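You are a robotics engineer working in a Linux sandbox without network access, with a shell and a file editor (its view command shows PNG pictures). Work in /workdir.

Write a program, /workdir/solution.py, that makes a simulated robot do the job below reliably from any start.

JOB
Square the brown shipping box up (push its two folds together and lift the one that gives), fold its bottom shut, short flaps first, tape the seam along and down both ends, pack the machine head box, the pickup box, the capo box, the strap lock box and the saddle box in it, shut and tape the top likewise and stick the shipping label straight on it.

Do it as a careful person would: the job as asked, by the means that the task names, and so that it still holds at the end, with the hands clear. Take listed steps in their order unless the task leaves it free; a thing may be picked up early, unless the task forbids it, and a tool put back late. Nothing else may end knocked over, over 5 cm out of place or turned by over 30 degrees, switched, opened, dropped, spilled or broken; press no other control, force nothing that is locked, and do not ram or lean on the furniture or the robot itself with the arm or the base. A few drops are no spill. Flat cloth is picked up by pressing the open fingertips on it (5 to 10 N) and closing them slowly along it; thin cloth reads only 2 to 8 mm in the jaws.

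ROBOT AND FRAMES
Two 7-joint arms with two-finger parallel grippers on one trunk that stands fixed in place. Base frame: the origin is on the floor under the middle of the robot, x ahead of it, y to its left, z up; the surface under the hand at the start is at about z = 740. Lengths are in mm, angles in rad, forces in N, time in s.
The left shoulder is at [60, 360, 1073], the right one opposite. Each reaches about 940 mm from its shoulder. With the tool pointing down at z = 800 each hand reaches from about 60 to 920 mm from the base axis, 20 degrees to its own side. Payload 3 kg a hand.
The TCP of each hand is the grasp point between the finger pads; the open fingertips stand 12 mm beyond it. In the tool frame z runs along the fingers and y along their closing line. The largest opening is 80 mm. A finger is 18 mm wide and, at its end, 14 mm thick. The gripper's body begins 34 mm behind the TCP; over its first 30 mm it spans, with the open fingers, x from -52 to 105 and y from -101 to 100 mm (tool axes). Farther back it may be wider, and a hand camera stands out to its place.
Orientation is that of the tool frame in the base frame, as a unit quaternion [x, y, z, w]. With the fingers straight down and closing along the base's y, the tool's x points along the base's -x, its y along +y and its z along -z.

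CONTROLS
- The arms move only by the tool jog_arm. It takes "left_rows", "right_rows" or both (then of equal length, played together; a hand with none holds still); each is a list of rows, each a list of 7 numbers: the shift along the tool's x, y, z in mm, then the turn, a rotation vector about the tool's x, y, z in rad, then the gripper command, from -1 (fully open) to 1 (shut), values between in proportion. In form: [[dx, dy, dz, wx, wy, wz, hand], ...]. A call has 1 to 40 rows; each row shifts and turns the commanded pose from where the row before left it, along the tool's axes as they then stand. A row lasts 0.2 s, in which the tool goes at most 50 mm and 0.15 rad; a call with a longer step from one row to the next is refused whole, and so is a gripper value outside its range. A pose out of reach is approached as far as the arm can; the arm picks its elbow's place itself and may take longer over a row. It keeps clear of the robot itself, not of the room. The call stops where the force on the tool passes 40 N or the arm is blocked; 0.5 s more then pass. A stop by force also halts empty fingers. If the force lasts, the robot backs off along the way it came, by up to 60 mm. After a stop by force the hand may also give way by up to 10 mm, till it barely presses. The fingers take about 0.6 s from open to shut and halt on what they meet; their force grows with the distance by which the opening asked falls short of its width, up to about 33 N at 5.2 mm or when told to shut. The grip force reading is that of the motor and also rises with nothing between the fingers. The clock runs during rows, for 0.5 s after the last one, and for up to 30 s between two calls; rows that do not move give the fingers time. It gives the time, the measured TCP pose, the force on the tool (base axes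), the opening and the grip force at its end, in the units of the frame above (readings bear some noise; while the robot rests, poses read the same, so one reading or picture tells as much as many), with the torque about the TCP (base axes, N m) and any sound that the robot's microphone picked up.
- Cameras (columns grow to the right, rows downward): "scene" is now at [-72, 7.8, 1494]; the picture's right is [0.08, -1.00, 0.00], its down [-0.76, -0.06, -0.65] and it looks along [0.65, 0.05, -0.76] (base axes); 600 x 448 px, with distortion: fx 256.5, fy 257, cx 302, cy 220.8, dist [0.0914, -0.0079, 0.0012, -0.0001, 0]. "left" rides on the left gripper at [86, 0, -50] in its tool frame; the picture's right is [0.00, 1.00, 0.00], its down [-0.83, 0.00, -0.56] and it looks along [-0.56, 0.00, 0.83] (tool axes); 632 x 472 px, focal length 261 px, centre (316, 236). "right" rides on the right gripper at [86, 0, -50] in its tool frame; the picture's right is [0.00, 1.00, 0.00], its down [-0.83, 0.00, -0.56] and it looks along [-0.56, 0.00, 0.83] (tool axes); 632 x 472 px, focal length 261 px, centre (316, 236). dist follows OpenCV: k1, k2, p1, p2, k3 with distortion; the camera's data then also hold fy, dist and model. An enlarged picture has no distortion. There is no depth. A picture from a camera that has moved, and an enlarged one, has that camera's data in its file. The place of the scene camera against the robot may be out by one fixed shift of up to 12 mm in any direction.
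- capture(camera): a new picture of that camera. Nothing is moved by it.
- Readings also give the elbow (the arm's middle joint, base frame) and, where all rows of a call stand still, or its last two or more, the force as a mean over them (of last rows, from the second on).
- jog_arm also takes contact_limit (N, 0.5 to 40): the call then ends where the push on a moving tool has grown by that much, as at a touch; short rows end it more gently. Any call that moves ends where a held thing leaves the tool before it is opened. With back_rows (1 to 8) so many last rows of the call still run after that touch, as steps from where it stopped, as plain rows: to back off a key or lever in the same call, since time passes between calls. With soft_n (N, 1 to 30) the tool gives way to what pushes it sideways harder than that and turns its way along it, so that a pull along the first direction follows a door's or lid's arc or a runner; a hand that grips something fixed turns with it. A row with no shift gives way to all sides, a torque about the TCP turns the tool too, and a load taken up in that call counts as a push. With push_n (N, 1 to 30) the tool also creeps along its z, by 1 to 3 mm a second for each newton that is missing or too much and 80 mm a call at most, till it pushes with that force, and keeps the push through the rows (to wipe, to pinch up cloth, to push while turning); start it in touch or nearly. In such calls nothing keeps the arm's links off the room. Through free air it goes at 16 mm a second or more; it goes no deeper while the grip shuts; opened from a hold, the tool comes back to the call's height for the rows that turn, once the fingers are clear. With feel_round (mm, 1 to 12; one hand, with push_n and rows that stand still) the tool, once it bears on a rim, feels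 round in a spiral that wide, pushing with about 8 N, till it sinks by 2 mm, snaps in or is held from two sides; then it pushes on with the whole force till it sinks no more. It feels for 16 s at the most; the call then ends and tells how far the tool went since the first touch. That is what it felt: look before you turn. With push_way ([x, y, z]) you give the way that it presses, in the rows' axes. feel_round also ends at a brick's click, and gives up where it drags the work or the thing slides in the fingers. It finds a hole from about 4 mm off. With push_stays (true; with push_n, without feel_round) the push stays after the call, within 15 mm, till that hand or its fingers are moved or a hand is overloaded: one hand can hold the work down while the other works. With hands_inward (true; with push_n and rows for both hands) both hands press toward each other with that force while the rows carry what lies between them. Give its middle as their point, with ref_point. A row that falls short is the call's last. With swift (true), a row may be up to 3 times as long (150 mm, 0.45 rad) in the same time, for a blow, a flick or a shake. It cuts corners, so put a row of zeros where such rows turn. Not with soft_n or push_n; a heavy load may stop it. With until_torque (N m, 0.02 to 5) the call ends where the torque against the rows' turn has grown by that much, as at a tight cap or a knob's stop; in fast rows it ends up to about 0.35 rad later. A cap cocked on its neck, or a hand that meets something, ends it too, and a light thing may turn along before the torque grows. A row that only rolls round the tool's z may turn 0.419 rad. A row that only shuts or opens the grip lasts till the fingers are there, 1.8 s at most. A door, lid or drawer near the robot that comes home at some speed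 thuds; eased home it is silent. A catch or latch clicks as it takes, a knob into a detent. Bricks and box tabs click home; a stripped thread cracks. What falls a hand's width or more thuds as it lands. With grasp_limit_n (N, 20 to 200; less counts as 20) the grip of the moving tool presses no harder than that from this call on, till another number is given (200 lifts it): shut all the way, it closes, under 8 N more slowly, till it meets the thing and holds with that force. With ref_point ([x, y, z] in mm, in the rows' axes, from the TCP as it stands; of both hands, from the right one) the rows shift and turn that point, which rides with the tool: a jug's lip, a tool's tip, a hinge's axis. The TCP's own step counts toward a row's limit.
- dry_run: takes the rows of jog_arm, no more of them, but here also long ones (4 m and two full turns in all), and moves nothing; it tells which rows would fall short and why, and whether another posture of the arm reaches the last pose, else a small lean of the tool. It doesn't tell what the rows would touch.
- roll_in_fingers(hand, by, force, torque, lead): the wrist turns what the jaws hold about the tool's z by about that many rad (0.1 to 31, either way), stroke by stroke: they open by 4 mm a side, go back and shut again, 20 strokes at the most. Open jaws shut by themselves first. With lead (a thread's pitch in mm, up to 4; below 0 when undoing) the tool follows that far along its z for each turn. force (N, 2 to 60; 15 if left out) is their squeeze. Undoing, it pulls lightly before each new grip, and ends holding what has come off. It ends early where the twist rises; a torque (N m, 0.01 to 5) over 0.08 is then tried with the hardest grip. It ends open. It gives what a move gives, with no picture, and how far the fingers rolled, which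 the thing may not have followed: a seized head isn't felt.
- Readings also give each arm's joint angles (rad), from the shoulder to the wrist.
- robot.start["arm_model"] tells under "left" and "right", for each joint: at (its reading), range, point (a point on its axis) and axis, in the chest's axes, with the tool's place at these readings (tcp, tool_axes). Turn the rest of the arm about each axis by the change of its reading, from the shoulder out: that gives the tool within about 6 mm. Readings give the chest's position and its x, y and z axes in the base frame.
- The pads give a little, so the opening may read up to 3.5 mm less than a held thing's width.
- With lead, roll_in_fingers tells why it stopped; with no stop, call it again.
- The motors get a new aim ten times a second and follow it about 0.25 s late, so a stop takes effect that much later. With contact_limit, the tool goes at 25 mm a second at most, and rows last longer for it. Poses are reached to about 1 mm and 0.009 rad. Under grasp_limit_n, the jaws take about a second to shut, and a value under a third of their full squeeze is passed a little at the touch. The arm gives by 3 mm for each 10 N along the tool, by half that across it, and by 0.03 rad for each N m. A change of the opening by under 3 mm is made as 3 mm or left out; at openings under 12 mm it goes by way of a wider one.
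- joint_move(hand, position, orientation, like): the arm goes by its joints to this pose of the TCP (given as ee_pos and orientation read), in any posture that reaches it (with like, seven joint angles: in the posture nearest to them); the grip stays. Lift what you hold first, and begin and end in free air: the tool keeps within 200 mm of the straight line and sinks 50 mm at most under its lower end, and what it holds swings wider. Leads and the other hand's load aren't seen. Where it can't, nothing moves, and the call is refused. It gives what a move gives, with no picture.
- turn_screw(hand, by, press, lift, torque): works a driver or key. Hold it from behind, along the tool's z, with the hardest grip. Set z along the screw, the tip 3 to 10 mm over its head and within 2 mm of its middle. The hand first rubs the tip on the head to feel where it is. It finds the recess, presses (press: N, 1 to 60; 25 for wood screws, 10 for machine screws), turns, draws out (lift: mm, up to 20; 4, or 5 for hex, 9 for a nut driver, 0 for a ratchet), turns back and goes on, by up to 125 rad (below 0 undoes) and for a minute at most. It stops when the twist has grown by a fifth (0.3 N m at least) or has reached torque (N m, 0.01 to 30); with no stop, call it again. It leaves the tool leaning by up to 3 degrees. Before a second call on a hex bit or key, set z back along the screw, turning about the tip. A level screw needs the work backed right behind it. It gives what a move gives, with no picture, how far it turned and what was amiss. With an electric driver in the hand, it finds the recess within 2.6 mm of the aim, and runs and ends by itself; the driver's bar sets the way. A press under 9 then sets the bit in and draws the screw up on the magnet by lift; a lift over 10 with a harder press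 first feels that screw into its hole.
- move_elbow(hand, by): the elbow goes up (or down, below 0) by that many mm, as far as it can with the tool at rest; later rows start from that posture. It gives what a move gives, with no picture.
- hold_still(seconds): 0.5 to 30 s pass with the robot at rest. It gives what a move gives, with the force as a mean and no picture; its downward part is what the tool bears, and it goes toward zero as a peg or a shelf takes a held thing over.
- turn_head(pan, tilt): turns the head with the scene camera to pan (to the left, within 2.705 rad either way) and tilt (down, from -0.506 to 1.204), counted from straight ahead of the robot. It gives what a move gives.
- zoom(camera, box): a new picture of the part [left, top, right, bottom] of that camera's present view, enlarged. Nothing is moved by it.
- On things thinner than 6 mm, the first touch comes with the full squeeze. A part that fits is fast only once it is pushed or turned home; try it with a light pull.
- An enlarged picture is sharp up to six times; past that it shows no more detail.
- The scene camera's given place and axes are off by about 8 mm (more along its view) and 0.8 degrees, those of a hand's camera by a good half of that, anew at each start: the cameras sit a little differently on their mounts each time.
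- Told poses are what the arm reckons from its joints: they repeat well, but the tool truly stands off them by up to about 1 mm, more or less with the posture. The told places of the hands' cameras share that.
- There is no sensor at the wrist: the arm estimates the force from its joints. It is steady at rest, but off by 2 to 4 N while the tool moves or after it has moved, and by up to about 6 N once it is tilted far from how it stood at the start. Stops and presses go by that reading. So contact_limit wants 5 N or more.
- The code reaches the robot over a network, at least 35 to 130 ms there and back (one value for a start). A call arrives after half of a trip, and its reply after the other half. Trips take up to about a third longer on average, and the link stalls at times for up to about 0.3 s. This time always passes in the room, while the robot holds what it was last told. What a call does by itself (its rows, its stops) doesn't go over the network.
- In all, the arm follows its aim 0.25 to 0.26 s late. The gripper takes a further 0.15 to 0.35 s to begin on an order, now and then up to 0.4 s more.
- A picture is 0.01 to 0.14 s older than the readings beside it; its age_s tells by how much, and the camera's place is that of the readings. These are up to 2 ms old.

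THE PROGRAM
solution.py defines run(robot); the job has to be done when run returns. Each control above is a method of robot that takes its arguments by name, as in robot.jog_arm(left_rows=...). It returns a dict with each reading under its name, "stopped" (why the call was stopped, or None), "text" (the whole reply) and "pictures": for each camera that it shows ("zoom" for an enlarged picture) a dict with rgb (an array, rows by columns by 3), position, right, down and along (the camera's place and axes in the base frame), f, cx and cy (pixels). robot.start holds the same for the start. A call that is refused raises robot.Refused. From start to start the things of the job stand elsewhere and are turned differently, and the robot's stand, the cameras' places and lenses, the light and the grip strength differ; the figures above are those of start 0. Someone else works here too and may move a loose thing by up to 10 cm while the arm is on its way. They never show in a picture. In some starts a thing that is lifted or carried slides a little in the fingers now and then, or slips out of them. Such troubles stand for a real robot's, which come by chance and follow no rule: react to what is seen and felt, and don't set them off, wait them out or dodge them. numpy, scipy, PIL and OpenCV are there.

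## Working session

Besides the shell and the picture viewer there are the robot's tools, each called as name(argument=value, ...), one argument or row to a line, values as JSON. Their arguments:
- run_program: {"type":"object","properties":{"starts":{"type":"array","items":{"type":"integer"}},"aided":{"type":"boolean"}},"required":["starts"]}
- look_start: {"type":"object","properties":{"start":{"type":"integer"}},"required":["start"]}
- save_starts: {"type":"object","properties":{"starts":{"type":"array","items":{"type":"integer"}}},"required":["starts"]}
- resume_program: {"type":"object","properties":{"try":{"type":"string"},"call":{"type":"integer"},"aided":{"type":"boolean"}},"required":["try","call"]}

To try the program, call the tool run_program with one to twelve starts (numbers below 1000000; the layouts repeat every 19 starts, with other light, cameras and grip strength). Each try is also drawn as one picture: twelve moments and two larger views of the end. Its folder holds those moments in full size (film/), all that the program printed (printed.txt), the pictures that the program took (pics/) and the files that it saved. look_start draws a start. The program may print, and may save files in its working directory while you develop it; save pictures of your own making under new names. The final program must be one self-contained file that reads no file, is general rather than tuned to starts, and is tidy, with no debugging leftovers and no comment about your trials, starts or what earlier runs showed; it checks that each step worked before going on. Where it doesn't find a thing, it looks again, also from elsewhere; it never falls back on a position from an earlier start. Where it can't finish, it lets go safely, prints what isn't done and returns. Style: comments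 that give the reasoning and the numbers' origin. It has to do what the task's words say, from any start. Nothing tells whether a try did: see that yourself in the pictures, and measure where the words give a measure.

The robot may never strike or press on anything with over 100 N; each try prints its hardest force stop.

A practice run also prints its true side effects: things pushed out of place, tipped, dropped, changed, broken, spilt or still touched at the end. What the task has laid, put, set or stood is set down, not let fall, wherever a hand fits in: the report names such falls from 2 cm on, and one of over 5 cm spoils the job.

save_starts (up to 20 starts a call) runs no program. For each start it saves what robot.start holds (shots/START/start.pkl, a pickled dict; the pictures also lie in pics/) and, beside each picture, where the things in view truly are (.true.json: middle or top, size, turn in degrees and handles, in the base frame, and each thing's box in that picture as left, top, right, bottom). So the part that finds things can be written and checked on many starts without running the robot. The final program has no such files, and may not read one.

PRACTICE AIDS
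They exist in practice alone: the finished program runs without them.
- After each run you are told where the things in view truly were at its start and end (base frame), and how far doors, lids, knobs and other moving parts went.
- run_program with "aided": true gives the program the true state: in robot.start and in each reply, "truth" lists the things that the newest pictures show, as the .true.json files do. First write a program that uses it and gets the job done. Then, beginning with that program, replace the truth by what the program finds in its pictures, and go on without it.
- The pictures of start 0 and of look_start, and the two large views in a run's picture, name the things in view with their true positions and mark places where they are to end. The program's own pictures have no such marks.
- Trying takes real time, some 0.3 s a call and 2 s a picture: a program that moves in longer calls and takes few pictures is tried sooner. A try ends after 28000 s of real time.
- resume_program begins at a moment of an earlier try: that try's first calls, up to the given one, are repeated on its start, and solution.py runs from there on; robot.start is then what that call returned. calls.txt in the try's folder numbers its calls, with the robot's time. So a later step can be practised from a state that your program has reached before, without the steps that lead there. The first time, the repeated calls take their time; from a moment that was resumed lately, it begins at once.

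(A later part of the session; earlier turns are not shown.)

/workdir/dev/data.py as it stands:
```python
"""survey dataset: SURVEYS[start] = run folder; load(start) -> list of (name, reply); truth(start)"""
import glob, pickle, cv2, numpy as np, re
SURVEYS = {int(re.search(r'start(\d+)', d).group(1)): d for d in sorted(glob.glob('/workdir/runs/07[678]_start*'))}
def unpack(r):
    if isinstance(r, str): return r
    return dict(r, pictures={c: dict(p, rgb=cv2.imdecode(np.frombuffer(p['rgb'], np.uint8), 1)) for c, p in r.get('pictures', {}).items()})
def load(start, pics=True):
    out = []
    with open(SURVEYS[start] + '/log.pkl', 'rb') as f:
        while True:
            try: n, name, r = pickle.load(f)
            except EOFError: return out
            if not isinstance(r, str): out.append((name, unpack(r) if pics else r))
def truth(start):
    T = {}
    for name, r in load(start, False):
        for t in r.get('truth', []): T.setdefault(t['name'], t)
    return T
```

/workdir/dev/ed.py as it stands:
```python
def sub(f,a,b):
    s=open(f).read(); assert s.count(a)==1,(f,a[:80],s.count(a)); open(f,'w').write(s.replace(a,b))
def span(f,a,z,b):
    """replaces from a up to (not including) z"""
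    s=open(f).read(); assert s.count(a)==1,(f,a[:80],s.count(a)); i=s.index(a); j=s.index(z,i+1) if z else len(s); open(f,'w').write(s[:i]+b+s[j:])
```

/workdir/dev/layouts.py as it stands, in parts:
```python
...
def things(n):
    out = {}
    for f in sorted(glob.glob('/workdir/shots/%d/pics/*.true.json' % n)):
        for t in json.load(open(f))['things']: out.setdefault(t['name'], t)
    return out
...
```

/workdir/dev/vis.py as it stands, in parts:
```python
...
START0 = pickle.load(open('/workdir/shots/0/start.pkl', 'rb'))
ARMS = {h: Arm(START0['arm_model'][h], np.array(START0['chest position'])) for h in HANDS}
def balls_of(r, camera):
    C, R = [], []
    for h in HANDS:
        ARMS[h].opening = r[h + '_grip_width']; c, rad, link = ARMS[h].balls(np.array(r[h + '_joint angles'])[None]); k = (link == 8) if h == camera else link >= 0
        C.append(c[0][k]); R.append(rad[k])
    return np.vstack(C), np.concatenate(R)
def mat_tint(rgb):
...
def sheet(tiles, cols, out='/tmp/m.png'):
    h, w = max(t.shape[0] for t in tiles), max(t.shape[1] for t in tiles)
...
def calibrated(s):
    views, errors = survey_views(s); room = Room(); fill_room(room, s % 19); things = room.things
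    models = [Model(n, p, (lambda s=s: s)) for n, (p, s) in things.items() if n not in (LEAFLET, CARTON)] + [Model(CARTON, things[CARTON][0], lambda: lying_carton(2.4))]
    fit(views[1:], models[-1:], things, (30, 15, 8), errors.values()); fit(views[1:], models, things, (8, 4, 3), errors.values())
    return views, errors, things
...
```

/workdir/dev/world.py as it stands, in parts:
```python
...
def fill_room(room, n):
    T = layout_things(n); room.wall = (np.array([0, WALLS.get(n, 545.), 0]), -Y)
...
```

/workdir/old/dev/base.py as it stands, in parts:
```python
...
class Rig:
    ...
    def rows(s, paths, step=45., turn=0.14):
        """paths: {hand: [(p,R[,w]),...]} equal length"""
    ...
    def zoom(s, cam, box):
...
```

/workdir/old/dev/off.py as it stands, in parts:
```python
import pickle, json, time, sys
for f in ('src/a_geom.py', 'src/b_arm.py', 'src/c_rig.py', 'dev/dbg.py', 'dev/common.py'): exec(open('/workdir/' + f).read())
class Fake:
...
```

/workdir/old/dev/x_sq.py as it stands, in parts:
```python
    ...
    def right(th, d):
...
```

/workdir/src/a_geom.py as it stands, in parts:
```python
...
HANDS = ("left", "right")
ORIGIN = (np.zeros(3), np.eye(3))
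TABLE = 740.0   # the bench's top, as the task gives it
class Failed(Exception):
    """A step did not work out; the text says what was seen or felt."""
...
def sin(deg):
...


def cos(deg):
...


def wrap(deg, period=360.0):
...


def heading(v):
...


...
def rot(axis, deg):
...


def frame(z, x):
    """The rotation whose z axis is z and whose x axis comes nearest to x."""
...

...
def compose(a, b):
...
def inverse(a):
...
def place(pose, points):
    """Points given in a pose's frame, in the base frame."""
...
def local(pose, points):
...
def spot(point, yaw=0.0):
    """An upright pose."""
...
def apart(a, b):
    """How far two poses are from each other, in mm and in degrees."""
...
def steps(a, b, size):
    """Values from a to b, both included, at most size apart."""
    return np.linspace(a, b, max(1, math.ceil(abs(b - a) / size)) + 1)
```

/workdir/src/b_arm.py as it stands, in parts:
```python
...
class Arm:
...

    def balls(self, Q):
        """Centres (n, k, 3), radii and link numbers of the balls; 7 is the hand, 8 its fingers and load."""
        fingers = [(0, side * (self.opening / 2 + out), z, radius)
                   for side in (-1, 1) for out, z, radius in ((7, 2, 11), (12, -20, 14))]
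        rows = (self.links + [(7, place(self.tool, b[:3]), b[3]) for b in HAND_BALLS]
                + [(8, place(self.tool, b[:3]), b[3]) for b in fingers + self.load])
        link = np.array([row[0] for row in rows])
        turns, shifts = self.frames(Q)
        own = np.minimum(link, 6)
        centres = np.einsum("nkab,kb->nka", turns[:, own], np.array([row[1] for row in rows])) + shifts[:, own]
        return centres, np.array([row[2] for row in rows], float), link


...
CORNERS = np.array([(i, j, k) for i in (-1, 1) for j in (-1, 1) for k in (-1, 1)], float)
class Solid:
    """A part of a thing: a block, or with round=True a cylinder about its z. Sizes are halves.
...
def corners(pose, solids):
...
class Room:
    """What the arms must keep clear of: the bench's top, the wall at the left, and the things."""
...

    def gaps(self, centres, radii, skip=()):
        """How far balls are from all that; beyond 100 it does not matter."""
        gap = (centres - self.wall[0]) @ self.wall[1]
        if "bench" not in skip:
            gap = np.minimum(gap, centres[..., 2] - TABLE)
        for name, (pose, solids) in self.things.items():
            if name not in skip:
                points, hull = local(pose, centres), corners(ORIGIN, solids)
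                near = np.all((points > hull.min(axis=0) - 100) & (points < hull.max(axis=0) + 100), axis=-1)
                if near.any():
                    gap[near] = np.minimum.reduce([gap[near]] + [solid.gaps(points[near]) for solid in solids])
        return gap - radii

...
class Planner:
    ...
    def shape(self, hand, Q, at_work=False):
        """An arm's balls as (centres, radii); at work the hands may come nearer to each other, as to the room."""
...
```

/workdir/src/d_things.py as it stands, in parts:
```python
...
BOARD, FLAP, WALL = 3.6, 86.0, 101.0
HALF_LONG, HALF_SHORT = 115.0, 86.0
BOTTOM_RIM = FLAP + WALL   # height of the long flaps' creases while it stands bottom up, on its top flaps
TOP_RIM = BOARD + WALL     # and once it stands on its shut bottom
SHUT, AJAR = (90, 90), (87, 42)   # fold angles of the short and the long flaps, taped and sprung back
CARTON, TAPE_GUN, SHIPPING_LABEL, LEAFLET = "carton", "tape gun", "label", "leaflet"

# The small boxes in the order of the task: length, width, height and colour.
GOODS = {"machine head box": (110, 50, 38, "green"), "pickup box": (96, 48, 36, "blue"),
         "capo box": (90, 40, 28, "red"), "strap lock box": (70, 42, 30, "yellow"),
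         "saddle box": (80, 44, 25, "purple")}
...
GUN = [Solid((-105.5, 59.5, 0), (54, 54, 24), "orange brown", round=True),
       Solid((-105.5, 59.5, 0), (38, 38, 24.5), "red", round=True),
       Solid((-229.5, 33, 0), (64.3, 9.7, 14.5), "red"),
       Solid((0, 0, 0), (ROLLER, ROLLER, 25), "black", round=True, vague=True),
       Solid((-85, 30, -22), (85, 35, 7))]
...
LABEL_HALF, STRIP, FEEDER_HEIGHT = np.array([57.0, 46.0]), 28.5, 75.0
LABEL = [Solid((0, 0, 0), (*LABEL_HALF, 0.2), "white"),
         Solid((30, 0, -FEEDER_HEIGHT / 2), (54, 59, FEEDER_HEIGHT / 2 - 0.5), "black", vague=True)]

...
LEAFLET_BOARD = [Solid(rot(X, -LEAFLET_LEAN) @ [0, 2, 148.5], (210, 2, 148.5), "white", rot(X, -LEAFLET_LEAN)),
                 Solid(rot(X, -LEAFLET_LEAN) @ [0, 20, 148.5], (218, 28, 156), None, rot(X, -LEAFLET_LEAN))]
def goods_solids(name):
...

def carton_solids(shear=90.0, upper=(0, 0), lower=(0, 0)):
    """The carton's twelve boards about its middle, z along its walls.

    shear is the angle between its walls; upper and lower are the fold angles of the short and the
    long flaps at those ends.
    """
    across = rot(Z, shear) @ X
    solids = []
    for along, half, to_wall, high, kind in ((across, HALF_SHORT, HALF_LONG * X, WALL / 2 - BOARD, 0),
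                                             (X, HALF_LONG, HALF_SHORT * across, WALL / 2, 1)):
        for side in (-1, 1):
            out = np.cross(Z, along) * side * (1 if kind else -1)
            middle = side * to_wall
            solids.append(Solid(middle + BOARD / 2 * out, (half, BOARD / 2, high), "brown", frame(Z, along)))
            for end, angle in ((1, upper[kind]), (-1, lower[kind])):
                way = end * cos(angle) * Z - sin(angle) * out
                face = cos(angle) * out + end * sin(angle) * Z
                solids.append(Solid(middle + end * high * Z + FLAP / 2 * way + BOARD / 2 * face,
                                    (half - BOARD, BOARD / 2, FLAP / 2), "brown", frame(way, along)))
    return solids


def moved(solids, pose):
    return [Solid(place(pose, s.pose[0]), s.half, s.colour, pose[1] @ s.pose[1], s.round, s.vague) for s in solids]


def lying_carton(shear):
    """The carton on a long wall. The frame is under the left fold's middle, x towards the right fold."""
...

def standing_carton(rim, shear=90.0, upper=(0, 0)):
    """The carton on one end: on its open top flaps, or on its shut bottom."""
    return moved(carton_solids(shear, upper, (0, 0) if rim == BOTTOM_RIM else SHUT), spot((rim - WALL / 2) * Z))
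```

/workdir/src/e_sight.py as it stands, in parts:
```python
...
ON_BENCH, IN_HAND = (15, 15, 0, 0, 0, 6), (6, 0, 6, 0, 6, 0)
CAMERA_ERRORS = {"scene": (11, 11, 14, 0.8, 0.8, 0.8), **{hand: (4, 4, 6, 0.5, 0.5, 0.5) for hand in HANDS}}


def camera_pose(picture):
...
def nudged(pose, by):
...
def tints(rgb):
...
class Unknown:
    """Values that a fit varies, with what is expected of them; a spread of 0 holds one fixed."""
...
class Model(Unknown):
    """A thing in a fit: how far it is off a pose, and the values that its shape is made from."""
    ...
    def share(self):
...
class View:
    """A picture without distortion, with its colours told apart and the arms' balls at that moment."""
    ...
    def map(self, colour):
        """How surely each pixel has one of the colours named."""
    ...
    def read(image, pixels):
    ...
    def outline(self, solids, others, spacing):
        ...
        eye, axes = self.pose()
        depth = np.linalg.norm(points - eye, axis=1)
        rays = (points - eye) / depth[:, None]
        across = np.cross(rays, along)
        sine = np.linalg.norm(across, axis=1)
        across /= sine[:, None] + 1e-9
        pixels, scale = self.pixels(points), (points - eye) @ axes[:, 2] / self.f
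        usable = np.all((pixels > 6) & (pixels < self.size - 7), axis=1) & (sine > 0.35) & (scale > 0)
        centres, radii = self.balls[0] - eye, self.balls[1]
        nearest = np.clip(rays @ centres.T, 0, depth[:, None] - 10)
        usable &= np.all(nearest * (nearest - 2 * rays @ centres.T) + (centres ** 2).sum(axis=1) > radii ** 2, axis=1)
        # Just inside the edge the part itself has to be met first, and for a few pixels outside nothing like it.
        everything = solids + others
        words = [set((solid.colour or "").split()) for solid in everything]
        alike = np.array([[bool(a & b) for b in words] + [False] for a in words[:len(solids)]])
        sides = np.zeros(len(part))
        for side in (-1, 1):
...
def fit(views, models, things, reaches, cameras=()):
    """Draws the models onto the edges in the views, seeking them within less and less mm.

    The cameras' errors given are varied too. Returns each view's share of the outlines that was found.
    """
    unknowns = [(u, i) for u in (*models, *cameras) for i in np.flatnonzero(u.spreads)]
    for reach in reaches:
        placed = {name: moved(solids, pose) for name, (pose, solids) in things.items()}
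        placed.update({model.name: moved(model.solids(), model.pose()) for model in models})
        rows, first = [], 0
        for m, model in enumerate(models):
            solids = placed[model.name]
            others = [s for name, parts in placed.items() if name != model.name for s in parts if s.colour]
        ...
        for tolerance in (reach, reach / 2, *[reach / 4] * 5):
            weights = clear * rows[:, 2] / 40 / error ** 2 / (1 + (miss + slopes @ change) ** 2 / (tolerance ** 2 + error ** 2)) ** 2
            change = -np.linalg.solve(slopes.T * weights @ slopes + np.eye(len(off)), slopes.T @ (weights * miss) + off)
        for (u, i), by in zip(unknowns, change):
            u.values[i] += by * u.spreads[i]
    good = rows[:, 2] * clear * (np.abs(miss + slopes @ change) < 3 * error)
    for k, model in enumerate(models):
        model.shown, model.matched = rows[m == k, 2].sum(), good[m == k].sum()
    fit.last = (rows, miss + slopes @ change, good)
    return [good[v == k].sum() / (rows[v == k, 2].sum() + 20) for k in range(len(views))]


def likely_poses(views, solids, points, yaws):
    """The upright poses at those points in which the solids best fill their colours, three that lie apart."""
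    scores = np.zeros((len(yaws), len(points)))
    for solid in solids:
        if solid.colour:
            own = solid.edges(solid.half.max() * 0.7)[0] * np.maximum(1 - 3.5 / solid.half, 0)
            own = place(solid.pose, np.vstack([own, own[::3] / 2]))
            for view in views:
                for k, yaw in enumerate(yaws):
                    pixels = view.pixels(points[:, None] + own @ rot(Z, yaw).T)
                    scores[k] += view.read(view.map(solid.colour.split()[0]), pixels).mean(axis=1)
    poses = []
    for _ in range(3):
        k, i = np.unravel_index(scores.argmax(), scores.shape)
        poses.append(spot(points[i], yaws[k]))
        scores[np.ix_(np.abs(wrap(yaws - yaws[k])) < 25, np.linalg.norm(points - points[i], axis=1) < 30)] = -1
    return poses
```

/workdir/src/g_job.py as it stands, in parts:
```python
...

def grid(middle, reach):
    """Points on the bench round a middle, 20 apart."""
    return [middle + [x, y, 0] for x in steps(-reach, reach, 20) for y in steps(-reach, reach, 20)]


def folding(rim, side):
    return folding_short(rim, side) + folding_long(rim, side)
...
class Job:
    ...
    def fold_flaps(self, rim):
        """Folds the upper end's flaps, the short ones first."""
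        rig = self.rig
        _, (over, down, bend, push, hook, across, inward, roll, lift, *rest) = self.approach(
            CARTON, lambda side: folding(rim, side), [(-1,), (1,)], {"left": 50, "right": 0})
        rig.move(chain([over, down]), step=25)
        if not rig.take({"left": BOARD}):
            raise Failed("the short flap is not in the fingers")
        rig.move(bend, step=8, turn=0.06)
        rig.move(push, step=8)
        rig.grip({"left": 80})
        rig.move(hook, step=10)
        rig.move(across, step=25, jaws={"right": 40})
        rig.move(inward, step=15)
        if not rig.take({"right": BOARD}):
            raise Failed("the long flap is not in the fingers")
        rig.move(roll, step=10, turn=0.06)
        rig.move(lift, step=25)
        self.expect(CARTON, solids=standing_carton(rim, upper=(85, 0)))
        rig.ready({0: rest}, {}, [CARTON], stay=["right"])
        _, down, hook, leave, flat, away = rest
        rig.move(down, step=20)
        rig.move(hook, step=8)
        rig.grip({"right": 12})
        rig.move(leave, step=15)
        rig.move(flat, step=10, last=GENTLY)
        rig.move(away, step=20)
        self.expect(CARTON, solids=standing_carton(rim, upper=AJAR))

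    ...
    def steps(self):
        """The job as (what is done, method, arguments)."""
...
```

View /tmp/m.png

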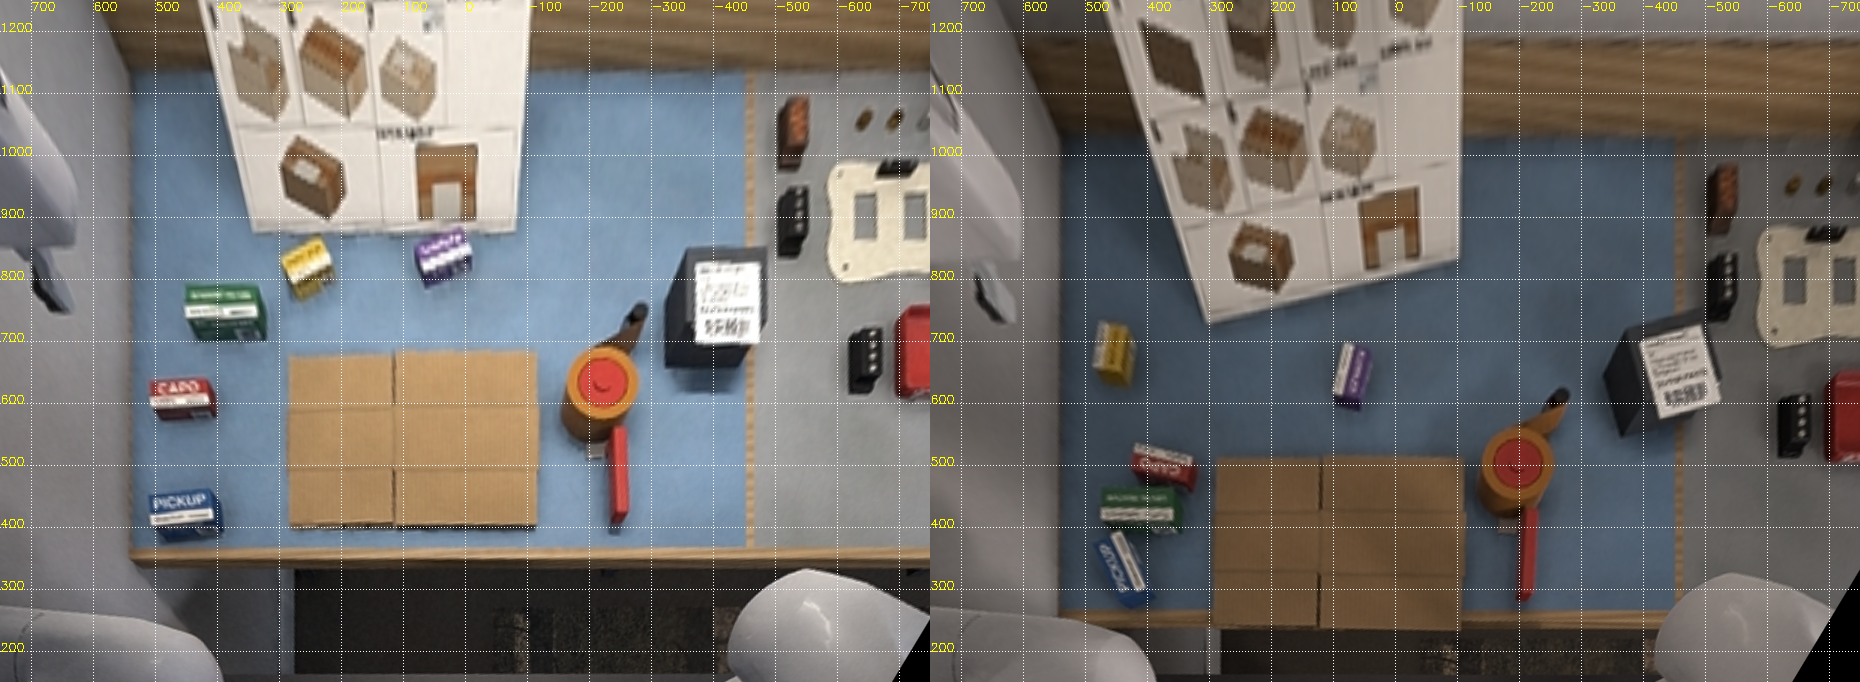

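```bash
cd /workdir && PYTHONPATH=dev python3 - <<'EOF'
from ed import *
sub('src/d_things.py', 'SHUT, AJAR = (90, 90), (87, 42)   # fold angles of the short and the long flaps, taped and sprung back\nCARTON, TAPE_GUN, SHIPPING_LABEL, LEAFLET = "carton", "tape gun", "label", "leaflet"\n',
 '''# Fold angles of the two short and the two long flaps at one end: upright, taped down, and sprung back.
OPEN, SHUT, AJAR = (0, 0, 0, 0), (90, 90, 90, 90), (87, 87, 42, 42)
FLAT = 2.4                 # the angle between its walls as it lies at first
CARTON, TAPE_GUN, SHIPPING_LABEL, LEAFLET, BENCH = "carton", "tape gun", "label", "leaflet", "bench"

# The blue mat on the bench, about its middle. A wall runs along its left edge and one along its back,
# a wooden rim along its front, and loose guitar parts lie to its right.
MAT_HALF = np.array([384.0, 495.0])
MAT = [Solid((0, 0, -0.1), (*MAT_HALF, 0.1), "mat"),
       Solid((MAT_HALF[0] + 50, 0, 500), (50, 900, 500)), Solid((0, -MAT_HALF[1] - 245, 20), (MAT_HALF[0], 200, 25))]
''')
span('src/d_things.py', 'def carton_solids', 'def moved', '''def carton_solids(shear=90.0, upper=OPEN, lower=OPEN):
    """The carton's twelve boards about its middle, z along its walls; shear is the angle between those."""
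    across = rot(Z, shear) @ X
    solids = []
    for along, half, to_wall, high, kind in ((across, HALF_SHORT, HALF_LONG * X, WALL / 2 - BOARD, 0),
                                             (X, HALF_LONG, HALF_SHORT * across, WALL / 2, 1)):
        for k, side in enumerate((-1, 1), 2 * kind):
            out = np.cross(Z, along) * side * (1 if kind else -1)
            middle = side * to_wall
            solids.append(Solid(middle + BOARD / 2 * out, (half, BOARD / 2, high), "brown", frame(Z, along)))
            for end, angle in ((1, upper[k]), (-1, lower[k])):
                way = end * cos(angle) * Z - sin(angle) * out
                face = cos(angle) * out + end * sin(angle) * Z
                solids.append(Solid(middle + end * high * Z + FLAP / 2 * way + BOARD / 2 * face,
                                    (half - BOARD, BOARD / 2, FLAP / 2), "brown", frame(way, along)))
    return solids


''')
sub('src/d_things.py', 'def standing_carton(rim, shear=90.0, upper=(0, 0)):', 'def standing_carton(rim, shear=90.0, upper=OPEN):')
sub('src/d_things.py', '(0, 0) if rim == BOTTOM_RIM else SHUT', 'OPEN if rim == BOTTOM_RIM else SHUT')
sub('src/g_job.py', 'upper=(85, 0)', 'upper=(85, 85, 0, 0)')
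sub('src/g_job.py', '''def grid(middle, reach):
    """Points on the bench round a middle, 20 apart."""
    return [middle + [x, y, 0] for x in steps(-reach, reach, 20) for y in steps(-reach, reach, 20)]


''', '')
sub('src/a_geom.py', '''    return np.linspace(a, b, max(1, math.ceil(abs(b - a) / size)) + 1)
''', '''    return np.linspace(a, b, max(1, math.ceil(abs(b - a) / size)) + 1)


def grid(middle, reach, size=20):
    """Points at one height round a middle, at most size apart."""
    return np.array([middle + [x, y, 0] for x in steps(-reach, reach, size) for y in steps(-reach, reach, size)])
''')
# the fit returns nothing
sub('src/e_sight.py', '''    The cameras' errors given are varied too. Returns each view's share of the outlines that was found.
''', '''    The cameras' errors given are varied too.
''')
sub('src/e_sight.py', '''    fit.last = (rows, miss + slopes @ change, good)
    return [good[v == k].sum() / (rows[v == k, 2].sum() + 20) for k in range(len(views))]
''', '')
EOF
cat >> src/e_sight.py <<'EOF'


def viewing(hand, mount, point, yaw, distance, tilt):
    """The hand's camera looking at a point from a distance, tilted from straight down towards a heading."""
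    camera = rot(Z, yaw) @ rot(Y, 34 - tilt) @ frame(-Z, -X) @ mount[1]   # it looks 34 degrees off the fingers
    return [{hand: [compose((point - distance * camera[:, 2], camera), inverse(mount))]}]


class Sight:
    """Finds the things and keeps the room's record of them true. The head is never turned."""

    def __init__(self, rig):
        self.rig, self.things = rig, rig.room.things
        self.lenses = rig.robot.start["pictures"]
        self.mounts = {hand: compose(inverse(rig.pose(hand)), camera_pose(self.lenses[hand])) for hand in HANDS}
        self.errors = {camera: Unknown([0] * 6, spreads) for camera, spreads in CAMERA_ERRORS.items()}
        self.mats = {}

    def picture(self, camera, points):
        """A camera's picture, enlarged to hold the points; None if they are not in its view."""
        lens = self.lenses[camera]
        pose = camera_pose(lens) if camera == "scene" else compose(self.rig.pose(camera), self.mounts[camera])
        points = local(nudged(pose, self.errors[camera].values), points)
        rays = points[points[:, 2] > 10, :2] / points[points[:, 2] > 10, 2:]
        if camera == "scene":
            rays = rays * (1 + lens["dist"][0] * (rays ** 2).sum(axis=1, keepdims=True))
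        size = np.array(lens["rgb"].shape[1::-1], float)
        pixels = rays * lens["f"] + [lens["cx"], lens["cy"]]
        if np.all((pixels > 0) & (pixels < size), axis=1).sum() < 0.2 * len(points):
            return None
        low, high = np.clip(pixels, 0, size).min(axis=0), np.clip(pixels, 0, size).max(axis=0)
        half = size / 2 * np.clip(((high - low) / size).max() * 1.15 + 0.04, 1 / 6, 1)
        middle = np.clip((low + high) / 2, half, size - half)
        box = [int(v) for v in (*(middle - half), *(middle + half))]
        return self.rig.robot.zoom(camera=camera, box=box)["pictures"]["zoom"]

    def views(self, points, cameras=("scene", *HANDS)):
        """The views of those cameras that have the points before them."""
        found = []
        for camera in cameras:
            picture = self.picture(camera, points)
            if picture is None:
                continue
            if camera not in self.mats:   # a camera's first picture is a wide one, with the mat as its bluest part
                tint = tints(cv2.blur(picture["rgb"].astype(np.float32), (5, 5))).reshape(-1, 3)
                bluest = np.median(tint[tint[:, 0] < np.percentile(tint[:, 0], 15)], axis=0)
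                self.mats[camera] = np.median(tint[np.abs(tint - bluest)[:, :2].max(axis=1) < 0.07], axis=0)
            balls = []
            for hand, q in self.rig.joints().items():
                centres, radii, link = self.rig.planner.arms[hand].balls(q[None], loaded=False)
                balls.append(np.column_stack([centres[0], radii])[(link == 8) | (hand != camera)])
            found.append(View(picture, self.errors[camera], self.mats[camera], np.vstack(balls)))
        return found

    def best(self, views, name, poses, shape, bends=None, free=ON_BENCH):
        """The best of a thing's fits from several poses."""
        models = []
        for pose in poses:
            if not any(model.share() > 0.85 or np.all(np.less(apart(pose, model.pose()), (12, 10))) for model in models):
                models.append(Model(name, pose, shape, bends, free))
                fit(views, models[-1:], self.things, (16, 8, 4, 3))
        return max(models, key=Model.share)

    def note(self, model):
        """Takes a fit over if enough of the thing's outline was found."""
        if model.share() > SEEN:
            self.things[model.name] = (model.pose(), model.solids())
        return model.share() > SEEN

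    def bench_views(self):
        return self.views(place(self.things[BENCH][0], CORNERS * [*MAT_HALF * 0.85, 0]), ["scene"])

    def sweep(self, views, name, shape, yaws, bends=None):
        """Seeks a thing all over the mat, wherever nothing else stands."""
        solids, room = shape(*bends.expected if bends else ()), self.rig.room
        hull = corners(ORIGIN, solids)
        middle = np.array([*hull.mean(axis=0)[:2], 0])
        points = grid(np.zeros(3), MAT_HALF[1] + 30, 10)
        points = place(self.things[BENCH][0], points[np.abs(points[:, 0]) < MAT_HALF[0]])
        points = points[room.gaps(points + 15 * Z, 0, [BENCH, name]) > 5] - hull[:, 2].min() * Z
        poses = likely_poses(views, moved(solids, spot(-middle)), points, yaws)
        return self.best(views, name, [compose(pose, spot(-middle)) for pose in poses], shape, bends)

    def survey(self):
        """Finds the bench and all things on it, and works out how each camera truly sits.

        The cameras' told places would be 25 mm off at the bench. Seen by each hand from several sides,
        the flat carton ties all of them to the arms, to about 1 mm.
        """
        rig = self.rig
        for hand in HANDS:
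            rig.park(hand)
        self.things.clear()
        self.things[BENCH] = (spot((700, 40, TABLE)), MAT)
        views = self.bench_views()
        mat = self.best(views, BENCH, likely_poses(views, MAT[:1], grid(self.things[BENCH][0][0], 240), steps(-24, 24, 3)),
                        lambda: MAT, free=(40, 40, 0, 0, 0, 6))
        fit(views, [mat], self.things, (50, 25, 12, 6), [self.errors["scene"]])
        if not self.note(mat):
            raise Failed("the bench is not to be seen")
        rig.room.bound(mat.pose(), MAT_HALF)
        models = [mat]
        for name, (solids, yaws) in THINGS.items():
            models.append(self.sweep(views, name, lambda solids=solids: solids, yaws))
            self.note(models[-1])
        if CARTON not in self.things:
            raise Failed("the carton is not to be seen")
        hull = corners(*self.things[CARTON])
        views += self.views(hull, ["scene"])
        for hand, side in zip(HANDS, (-1, 1)):
            for yaw in (90 * side, -90 * side):
                rig.ready({(turn, tilt): viewing(hand, self.mounts[hand], hull.mean(axis=0), yaw + turn, 350, tilt)
                           for tilt in (25, 35, 15) for turn in (0, 20, -20, 40, -40)}, {hand: 80})
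                views += self.views(hull.mean(axis=0) + 2 * (hull - hull.mean(axis=0)), [hand])
        rig.park("right")
        models = [model for model in models if model.name in self.things]
        fit(views, [model for model in models if model.name == CARTON], self.things, (35, 20, 10), self.errors.values())
        for model in models:
            fit(views[:1], [model], self.things, (25, 12))
        fit(views, models, self.things, (8, 4, 3), self.errors.values())
        for model in models:
            self.note(model)
        rig.room.bound(mat.pose(), MAT_HALF)
        self.models = models
EOF
PYTHONPATH=dev python3 - <<'EOF'
from ed import *
sub('src/e_sight.py', 'centres, radii = self.balls[0] - eye, self.balls[1]', 'centres, radii = self.balls[:, :3] - eye, self.balls[:, 3]')
sub('src/e_sight.py', '''for hand in HANDS}}
''', '''for hand in HANDS}}
SEEN = 0.45   # the share of a thing's outline that has to be found; at a wrong place about a quarter is
''')
sub('src/b_arm.py', 'def balls(self, Q):', 'def balls(self, Q, loaded=True):')
sub('src/b_arm.py', 'for b in fingers + self.load])', 'for b in fingers + self.load * loaded])')
sub('src/b_arm.py', '''    def gaps(self, centres, radii, skip=()):''', '''    def bound(self, mat, half):
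        self.wall = (place(mat, (half[1] + 8) * Y), -mat[1][:, 1])
        self.front = (place(mat, -(half[0] + 15) * X), mat[1][:, 0])

    def gaps(self, centres, radii, skip=()):''')
open('src/d_things.py', 'a').write('''

# What is sought on the bench, the large things first, and at which headings. The flat carton lies
# with its folds to the left and the right; a small box is the same when turned half round.
THINGS = {CARTON: (lying_carton(FLAT), steps(-135, -45, 5)), LEAFLET: (LEAFLET_BOARD, steps(-135, -45, 5)),
          TAPE_GUN: (GUN, steps(-180, 174, 6)), SHIPPING_LABEL: (LABEL, steps(-180, 170, 10)),
          **{name: (goods_solids(name), steps(0, 170, 10)) for name in GOODS}}
''')
sub('dev/vis.py', 'return np.vstack(C), np.concatenate(R)', 'return np.column_stack([np.vstack(C), np.concatenate(R)])')
sub('dev/vis.py', 'lying_carton(2.4)', 'lying_carton(FLAT)')
EOF
cat >> dev/vis.py <<'EOF'
class Canned:
    """a rig that plays the recorded survey pictures"""
    def __init__(s, start, order=(0, 2)):
        s.recs = []; last = None
        for name, r in data.load(start):
            if 'left_joint angles' in r: last = r
            for c, p in r['pictures'].items():
                if name != 'jog_arm' and c != 'scene': s.recs.append(('scene' if c == 'zoom' else c, p, last))
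        by = lambda c: [r for r in s.recs if r[0] == c]
        s.queue = {'scene': by('scene')[1:], **{h: [by(h)[min(k, len(by(h)) - 1)] for k in order] for h in HANDS}}
        s.room = Room(); s.robot = s; s.start = START0; s.planner = s; s.arms = ARMS; s.r = s.recs[0][2]
    def pose(s, h): return (np.array(START0[h + '_ee_pos']), Rotation.from_quat(START0[h + '_orientation']).as_matrix())
    def joints(s): return {h: np.array(s.r[h + '_joint angles']) for h in HANDS}
    def park(s, h): pass
    def ready(s, *a, **k): pass
    def picture(s, camera, points):
        c, p, s.r = s.queue[camera].pop(0); return p
EOF
cat > /tmp/a.py <<'EOF'
exec(open('/workdir/dev/vis.py').read())
for s in eval(sys.argv[1]):
    t0 = time.time(); rig = Canned(s); sight = Sight(rig); sight.picture = rig.picture
    try: sight.survey()
    except Failed as e: print(s, 'FAILED', e); continue
    room = Room(); fill_room(room, s % 19); out = []
    for m in sight.models:
        if m.name in (BENCH, LEAFLET): out.append('%s %d %d %.1f (%.2f)' % (m.name[:4], *m.pose()[0][:2], heading(m.pose()[1][:, 0]), m.share())); continue
        c = corners(ORIGIN, m.solids()).mean(0); t = room.things[m.name][0]
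        out.append('%s %.1f %.1f (%.2f)' % (m.name[:4], np.linalg.norm((place(m.pose(), c) - place(t, c))[:2]), abs(wrap(heading(m.pose()[1][:, 0]) - heading(t[1][:, 0]), 180 if m.name in GOODS else 360)), m.share()))
    print(s, ' '.join(out), [n for n in THINGS if n not in sight.things] or '', '%.0fs' % (time.time() - t0), flush=True)
EOF
python3 /tmp/a.py 'range(21,30)' > /tmp/o1 2>&1 & python3 /tmp/a.py 'range(30,40)' > /tmp/o2 2>&1; wait; cat /tmp/o1 /tmp/o2
```

```text
21 benc 517 142 0.2 (0.39) cart 0.5 0.2 (0.93) tape 2.0 0.5 (0.92) labe 29.4 180.0 (0.97) mach 1.2 0.4 (0.93) pick 0.6 0.1 (0.64) stra 0.7 0.4 (0.88) sadd 1.4 0.0 (0.80) ['leaflet', 'capo box'] 13s
22 benc 752 45 1.0 (0.87) cart 0.8 1.0 (0.97) tape 6.2 1.2 (0.88) labe 21.0 178.6 (0.76) mach 6.0 1.1 (0.91) pick 5.7 1.2 (0.81) stra 27.0 88.4 (0.48) sadd 2.9 1.3 (0.72) ['leaflet', 'capo box'] 13s
23 benc 751 42 0.1 (0.85) cart 0.5 0.1 (1.00) tape 1.5 0.2 (0.92) labe 28.8 180.0 (0.91) mach 0.8 0.1 (0.87) stra 1.6 0.6 (0.91) ['leaflet', 'pickup box', 'capo box', 'saddle box'] 10s
24 benc 613 46 0.3 (0.46) cart 0.9 0.5 (0.94) tape 2.5 0.8 (0.92) labe 5.5 0.5 (0.79) mach 2.9 0.3 (0.68) pick 3.1 0.7 (0.68) stra 4.1 0.1 (0.85) sadd 4.0 0.6 (0.88) ['leaflet', 'capo box'] 8s
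25 benc 751 41 -0.1 (0.83) cart 0.7 0.1 (0.95) tape 1.1 0.0 (0.89) labe 28.8 179.8 (0.83) mach 1.1 0.7 (0.85) stra 20.4 87.6 (0.30) ['leaflet', 'pickup box', 'capo box', 'saddle box'] 11s
26 benc 752 41 0.1 (0.89) cart 0.4 0.1 (1.00) tape 1.1 0.5 (0.90) labe 27.1 179.9 (0.87) mach 2.1 0.8 (0.89) pick 1.4 1.1 (0.71) stra 1.4 0.1 (0.81) sadd 1.0 0.6 (0.75) ['leaflet', 'capo box'] 13s
27 benc 653 43 0.0 (0.86) cart 1.0 0.0 (0.86) tape 1.9 0.1 (0.88) labe 28.5 179.8 (0.89) mach 1.0 0.1 (0.76) pick 1.6 0.0 (0.77) stra 1.0 0.7 (0.55) sadd 1.1 0.4 (0.55) ['leaflet', 'capo box'] 11s
28 benc 651 43 0.1 (0.82) cart 1.3 0.4 (0.90) tape 1.7 0.2 (0.96) labe 27.4 179.8 (0.73) mach 1.4 1.0 (0.67) pick 1.5 0.1 (0.52) stra 2.0 0.2 (0.90) sadd 2.0 0.2 (0.67) ['leaflet', 'capo box'] 8s
29 benc 752 39 -0.2 (0.97) cart 0.5 0.2 (1.00) tape 0.9 0.1 (0.89) labe 30.2 179.6 (0.87) pick 1.5 0.7 (0.81) capo 2.2 0.2 (0.90) stra 1.6 0.8 (0.75) sadd 1.8 0.4 (0.80) ['leaflet', 'machine head box'] 13s
30 benc 652 45 0.7 (0.95) cart 0.4 1.0 (0.97) tape 4.9 0.7 (0.90) labe 24.7 179.3 (0.97) mach 5.2 0.4 (0.75) pick 4.2 1.8 (0.72) capo 5.7 0.4 (0.83) stra 4.1 0.3 (0.68) sadd 3.4 0.5 (0.84) ['leaflet'] 13s
31 benc 651 47 -0.4 (0.88) cart 1.5 0.4 (0.90) tape 3.3 0.4 (0.93) labe 35.3 179.4 (0.85) mach 0.7 0.5 (0.94) pick 1.9 1.7 (0.42) stra 2.6 4.0 (0.78) sadd 3.5 0.3 (0.77) ['leaflet', 'capo box'] 11s
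32 benc 752 42 0.4 (0.84) cart 0.4 0.0 (0.91) tape 3.3 0.6 (0.91) labe 25.8 179.6 (0.96) mach 4.1 0.0 (0.74) pick 35.3 0.7 (0.52) capo 3.0 0.1 (0.72) stra 3.9 0.4 (0.77) sadd 2.3 1.2 (0.75) ['leaflet'] 12s
33 benc 752 41 -0.0 (0.91) cart 0.2 0.1 (1.00) tape 0.5 0.0 (0.89) labe 27.8 179.6 (0.92) mach 0.4 0.0 (0.89) pick 0.8 0.2 (0.69) sadd 0.8 0.2 (0.85) ['leaflet', 'capo box', 'strap lock box'] 7s
34 benc 702 44 -0.2 (0.84) cart 1.3 0.0 (0.78) tape 2.5 0.1 (0.91) labe 3.2 0.3 (0.86) mach 0.9 0.0 (0.86) pick 2.1 0.4 (0.86) capo 1.7 0.4 (0.74) stra 0.7 0.3 (0.74) sadd 1.2 0.5 (0.70) ['leaflet'] 13s
35 benc 852 94 0.6 (0.81) cart 1.4 0.3 (0.95) tape 4.4 0.6 (0.91) labe 26.3 179.8 (0.96) mach 4.1 0.0 (0.74) pick 4.1 1.6 (0.72) stra 3.5 1.1 (0.95) sadd 4.1 0.2 (0.76) ['leaflet', 'capo box'] 13s
36 benc 652 44 0.6 (0.94) cart 0.4 0.6 (1.00) tape 3.7 0.8 (0.90) labe 5.2 0.1 (0.85) mach 3.9 0.8 (0.81) pick 3.4 0.5 (0.84) stra 1.9 0.2 (0.65) sadd 2.7 1.0 (0.73) ['leaflet', 'capo box'] 11s
37 FAILED the bench is not to be seen
38 benc 702 43 0.7 (0.93) cart 0.9 0.8 (0.99) tape 4.8 0.9 (0.91) labe 25.9 179.3 (0.93) mach 5.8 0.6 (0.76) pick 5.9 0.7 (0.55) sadd 2.4 0.7 (0.77) ['leaflet', 'capo box', 'strap lock box'] 9s
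39 benc 654 41 -0.6 (0.89) cart 2.7 0.3 (0.94) tape 1.1 0.9 (0.92) labe 5.1 1.4 (0.78) mach 5.8 0.5 (0.81) pick 5.8 1.0 (0.73) capo 6.6 0.5 (0.75) stra 4.8 0.8 (0.86) sadd 4.8 1.1 (0.89) ['leaflet'] 14s
```

```bash
cd /workdir && PYTHONPATH=dev python3 - <<'EOF'
from ed import *
span('src/e_sight.py', 'def likely_poses', 'def viewing', '''def likely_poses(views, solids, points, yaws, others=()):
    """The upright poses at those points in which the solids best fill their colours, three that lie apart.

    What the other solids cover in the pictures does not count, and white counts less than a thing's own colour.
    """
    scores = np.zeros((len(yaws), len(points)))
    for view in views:
        free = np.ones(view.rgb.shape[:2], np.float32)
        for solid in others:
            hull = np.clip(view.pixels(solid.corners), -3000, 3000).astype(np.int32)
            cv2.fillConvexPoly(free, cv2.convexHull(hull), 0)
        for solid in solids:
            own = grid(np.zeros(3), 1, 0.25 if solid.half.max() > 200 else 1 if len(solids) > 6 else 0.5)
            own = own / np.maximum(np.linalg.norm(own, axis=1, keepdims=True) * solid.round, 1)
            own = np.roll(own + Z, np.argmin(solid.half) + 1, axis=1) * np.maximum(solid.half - 3.5, 0)
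            own = place(solid.pose, own)
            image = free * sum(view.map(word) * worth for word, worth in zip(solid.colour.split(), (1, 0.6)))
            for k, yaw in enumerate(yaws):
                scores[k] += view.read(image, view.pixels(points[:, None] + own @ rot(Z, yaw).T)).mean(axis=1)
    poses = []
    for _ in range(3):
        k, i = np.unravel_index(scores.argmax(), scores.shape)
        poses.append(spot(points[i], yaws[k]))
        scores[np.ix_(np.abs(wrap(yaws - yaws[k])) < 25, np.linalg.norm(points - points[i], axis=1) < 30)] = -1
    return poses


''')
span('src/e_sight.py', '    def sweep', '    def survey', '''    def sweep(self, views, name, solids, points, yaws):
        """A thing's likely poses with its middle over one of the points, where nothing else stands."""
        solids = [solid for solid in solids if solid.colour]
        hull = corners(ORIGIN, solids)
        centred = spot(-np.array([*hull.mean(axis=0)[:2], hull[:, 2].min()]))
        others = [solid for other, (pose, parts) in self.things.items() if other not in (name, BENCH)
                  for solid in moved(parts, pose) if solid.colour]
        return [compose(pose, centred) for pose in likely_poses(views, moved(solids, centred), points, yaws, others)]

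    def on_mat(self):
        points = grid(np.zeros(3), MAT_HALF[1] + 30, 10)
        return place(self.things[BENCH][0], points[np.abs(points[:, 0]) < MAT_HALF[0]])

''')
sub('src/e_sight.py', '''            models.append(self.sweep(views, name, lambda solids=solids: solids, yaws))
''', '''            poses = self.sweep(views, name, solids, self.on_mat(), yaws)
            models.append(self.best(views, name, poses, lambda solids=solids: solids))
''')
sub('src/e_sight.py', "    \"\"\"A thing's likely poses with its middle over one of the points, where nothing else stands.", "    \"\"\"A thing's likely poses with its middle over one of the points.")
sub('src/d_things.py', '(54, 59, FEEDER_HEIGHT / 2 - 0.5), "black", vague=True)', '(53.5, 59, FEEDER_HEIGHT / 2 - 1), "black")')
sub('src/d_things.py', 'Solid((30, 0, -FEEDER_HEIGHT / 2)', 'Solid((30, 0, -FEEDER_HEIGHT / 2 - 1)')
sub('dev/vis.py', 'order=(0, 2)', 'order=(0, 2)')
EOF
python3 /tmp/a.py 'range(21,30)' > /tmp/o1 2>&1 & python3 /tmp/a.py 'range(30,40)' > /tmp/o2 2>&1; wait; cat /tmp/o1 /tmp/o2
```

```text
21 benc 702 141 -0.1 (0.86) cart 0.5 0.5 (0.93) tape 2.4 2.2 (0.70) labe 30.5 179.3 (0.62) mach 1.2 0.2 (0.92) capo 1.7 0.3 (0.88) stra 1.3 0.2 (0.87) sadd 1.3 0.1 (0.80) ['leaflet', 'pickup box'] 12s
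22 benc 752 45 0.9 (0.84) cart 0.9 0.9 (0.97) tape 10.2 3.5 (0.59) labe 22.6 179.4 (0.42) mach 5.5 0.8 (0.90) stra 6.5 1.7 (0.83) sadd 2.6 1.2 (0.71) ['leaflet', 'pickup box', 'capo box'] 9s
23 FAILED the carton is not to be seen
24 benc 702 47 0.3 (0.92) cart 0.9 0.6 (0.96) tape 3.2 0.9 (0.80) labe 4.8 1.0 (0.65) mach 3.8 1.4 (0.68) pick 704.9 78.3 (0.39) capo 4.9 0.5 (0.76) stra 4.6 0.6 (0.84) sadd 4.2 0.5 (0.87) ['leaflet'] 11s
25 benc 752 43 0.2 (0.82) cart 1.0 0.2 (0.94) tape 8.1 0.3 (0.65) labe 27.2 179.5 (0.48) mach 2.8 0.7 (0.86) stra 2.1 0.2 (0.77) ['leaflet', 'pickup box', 'capo box', 'saddle box'] 11s
26 benc 752 40 -0.1 (0.87) cart 0.4 0.1 (1.00) tape 4.8 2.5 (0.58) labe 28.9 179.5 (0.53) mach 2.0 1.0 (0.89) stra 1.4 0.2 (0.81) sadd 1.3 0.3 (0.76) ['leaflet', 'pickup box', 'capo box'] 10s
27 benc 653 43 0.2 (0.85) cart 0.9 0.2 (0.86) tape 6.5 2.2 (0.60) labe 27.3 179.9 (0.55) mach 0.8 0.0 (0.73) stra 4.4 5.2 (0.52) sadd 0.6 0.1 (0.56) ['leaflet', 'pickup box', 'capo box'] 7s
28 benc 549 43 0.2 (0.45) cart 0.4 0.3 (0.94) tape 2.6 0.1 (0.75) labe 3.4 0.7 (0.64) mach 2.2 0.7 (0.73) pick 45.6 1.2 (0.25) capo 2.6 0.2 (0.81) stra 2.1 0.0 (0.90) sadd 2.6 0.1 (0.75) ['leaflet'] 10s
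29 benc 752 39 -0.2 (0.97) cart 0.5 0.2 (1.00) tape 8.3 0.6 (0.67) labe 30.4 179.2 (0.53) mach 2.2 0.0 (0.74) pick 1.4 0.1 (0.81) capo 1.8 0.4 (0.90) stra 1.3 0.3 (0.74) sadd 1.6 0.3 (0.81) ['leaflet'] 13s
30 benc 652 45 0.8 (0.95) cart 0.4 1.0 (0.97) tape 9.4 3.0 (0.59) labe 25.1 179.2 (0.61) mach 5.4 0.4 (0.75) pick 4.4 1.9 (0.72) capo 6.2 1.3 (0.85) stra 4.3 0.6 (0.68) sadd 3.6 0.9 (0.85) ['leaflet'] 12s
31 benc 651 49 -0.1 (0.83) cart 1.0 0.1 (0.92) tape 1.2 1.0 (0.91) mach 0.8 0.3 (0.93) capo 0.6 0.6 (0.87) stra 2.6 3.5 (0.84) sadd 2.2 0.2 (0.71) ['leaflet', 'label', 'pickup box'] 9s
32 benc 752 43 0.5 (0.83) cart 0.5 0.1 (0.91) tape 6.1 2.8 (0.70) labe 3.8 0.5 (0.72) mach 4.2 1.2 (0.75) capo 3.1 0.2 (0.73) stra 4.0 0.4 (0.78) sadd 2.5 1.0 (0.75) ['leaflet', 'pickup box'] 8s
33 benc 752 42 0.2 (0.92) cart 0.3 0.1 (1.00) tape 7.3 0.2 (0.65) labe 26.6 179.5 (0.53) mach 1.2 0.2 (0.90) stra 1.8 0.8 (0.84) sadd 1.1 0.1 (0.86) ['leaflet', 'pickup box', 'capo box'] 11s
34 benc 701 44 -0.3 (0.84) cart 0.9 0.1 (0.84) tape 0.7 1.1 (0.81) labe 3.9 0.5 (0.69) mach 1.2 0.2 (0.86) capo 2.3 0.3 (0.74) stra 0.4 0.3 (0.80) sadd 0.8 1.0 (0.87) ['leaflet', 'pickup box'] 10s
35 benc 852 94 0.6 (0.82) cart 1.5 0.3 (0.94) tape 5.3 0.3 (0.53) labe 27.1 179.8 (0.63) mach 4.0 0.2 (0.74) pick 4.2 1.6 (0.72) capo 546.1 12.1 (0.26) stra 3.5 0.7 (0.94) sadd 4.0 0.2 (0.75) ['leaflet'] 10s
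36 benc 652 43 0.4 (0.92) cart 0.4 0.3 (1.00) tape 6.0 2.9 (0.58) labe 26.6 179.7 (0.55) mach 2.7 1.0 (0.81) pick 2.2 0.2 (0.84) stra 0.8 0.6 (0.64) ['leaflet', 'capo box', 'saddle box'] 7s
37 benc 852 42 0.7 (0.70) cart 1.8 0.8 (0.95) tape 8.6 3.0 (0.62) labe 23.8 179.5 (0.56) mach 4.5 0.5 (0.91) capo 3.9 0.2 (0.89) stra 3.1 2.1 (0.70) sadd 2.1 0.4 (0.93) ['leaflet', 'pickup box'] 9s
38 benc 702 43 0.7 (0.92) cart 0.9 0.7 (0.99) tape 7.3 0.7 (0.59) labe 27.4 179.4 (0.57) mach 5.6 0.0 (0.77) capo 5.5 0.4 (0.71) stra 4.3 2.3 (0.68) sadd 2.3 0.7 (0.78) ['leaflet', 'pickup box'] 13s
39 benc 654 42 -0.4 (0.91) cart 2.7 0.0 (0.94) tape 3.6 0.7 (0.68) labe 31.9 179.2 (0.44) mach 4.1 0.3 (0.80) capo 5.2 1.1 (0.75) stra 3.3 1.1 (0.84) sadd 3.4 0.5 (0.89) ['leaflet', 'pickup box'] 11s
```

```bash
cd /workdir && cat >> dev/vis.py <<'EOF'
PAL = dict(mat=(200, 170, 120), brown=(60, 110, 160), orange=(0, 140, 255), yellow=(0, 255, 255), red=(0, 0, 255), green=(0, 200, 0), blue=(255, 0, 0), purple=(200, 0, 160), white=(255, 255, 255), grey=(128, 128, 128), black=(0, 0, 0))
def classes(v): return sum(v.maps[c][..., None] * np.array(PAL[c]) for c in COLOURS).astype(np.uint8)
EOF
cat > /tmp/b.py <<'EOF'
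exec(open('/workdir/dev/vis.py').read())
T = []
for s in (23, 25, 28):
    rig = Canned(s); sight = Sight(rig); sight.picture = rig.picture; v = sight.views([], ['scene'])[0]; print(sight.mats['scene'].tolist())
    T += [v.rgb[:, :, ::-1].astype(np.uint8), classes(v)]
sheet(T[0::2] + T[1::2], 3)
EOF
python3 /tmp/b.py
```

```text
[-0.3113079071044922, 0.025922298431396484, 4.728323459625244]
[-0.30443286895751953, 0.01347208023071289, 5.024422645568848]
[-0.3368062973022461, 0.02010822296142578, 4.728640556335449]
```

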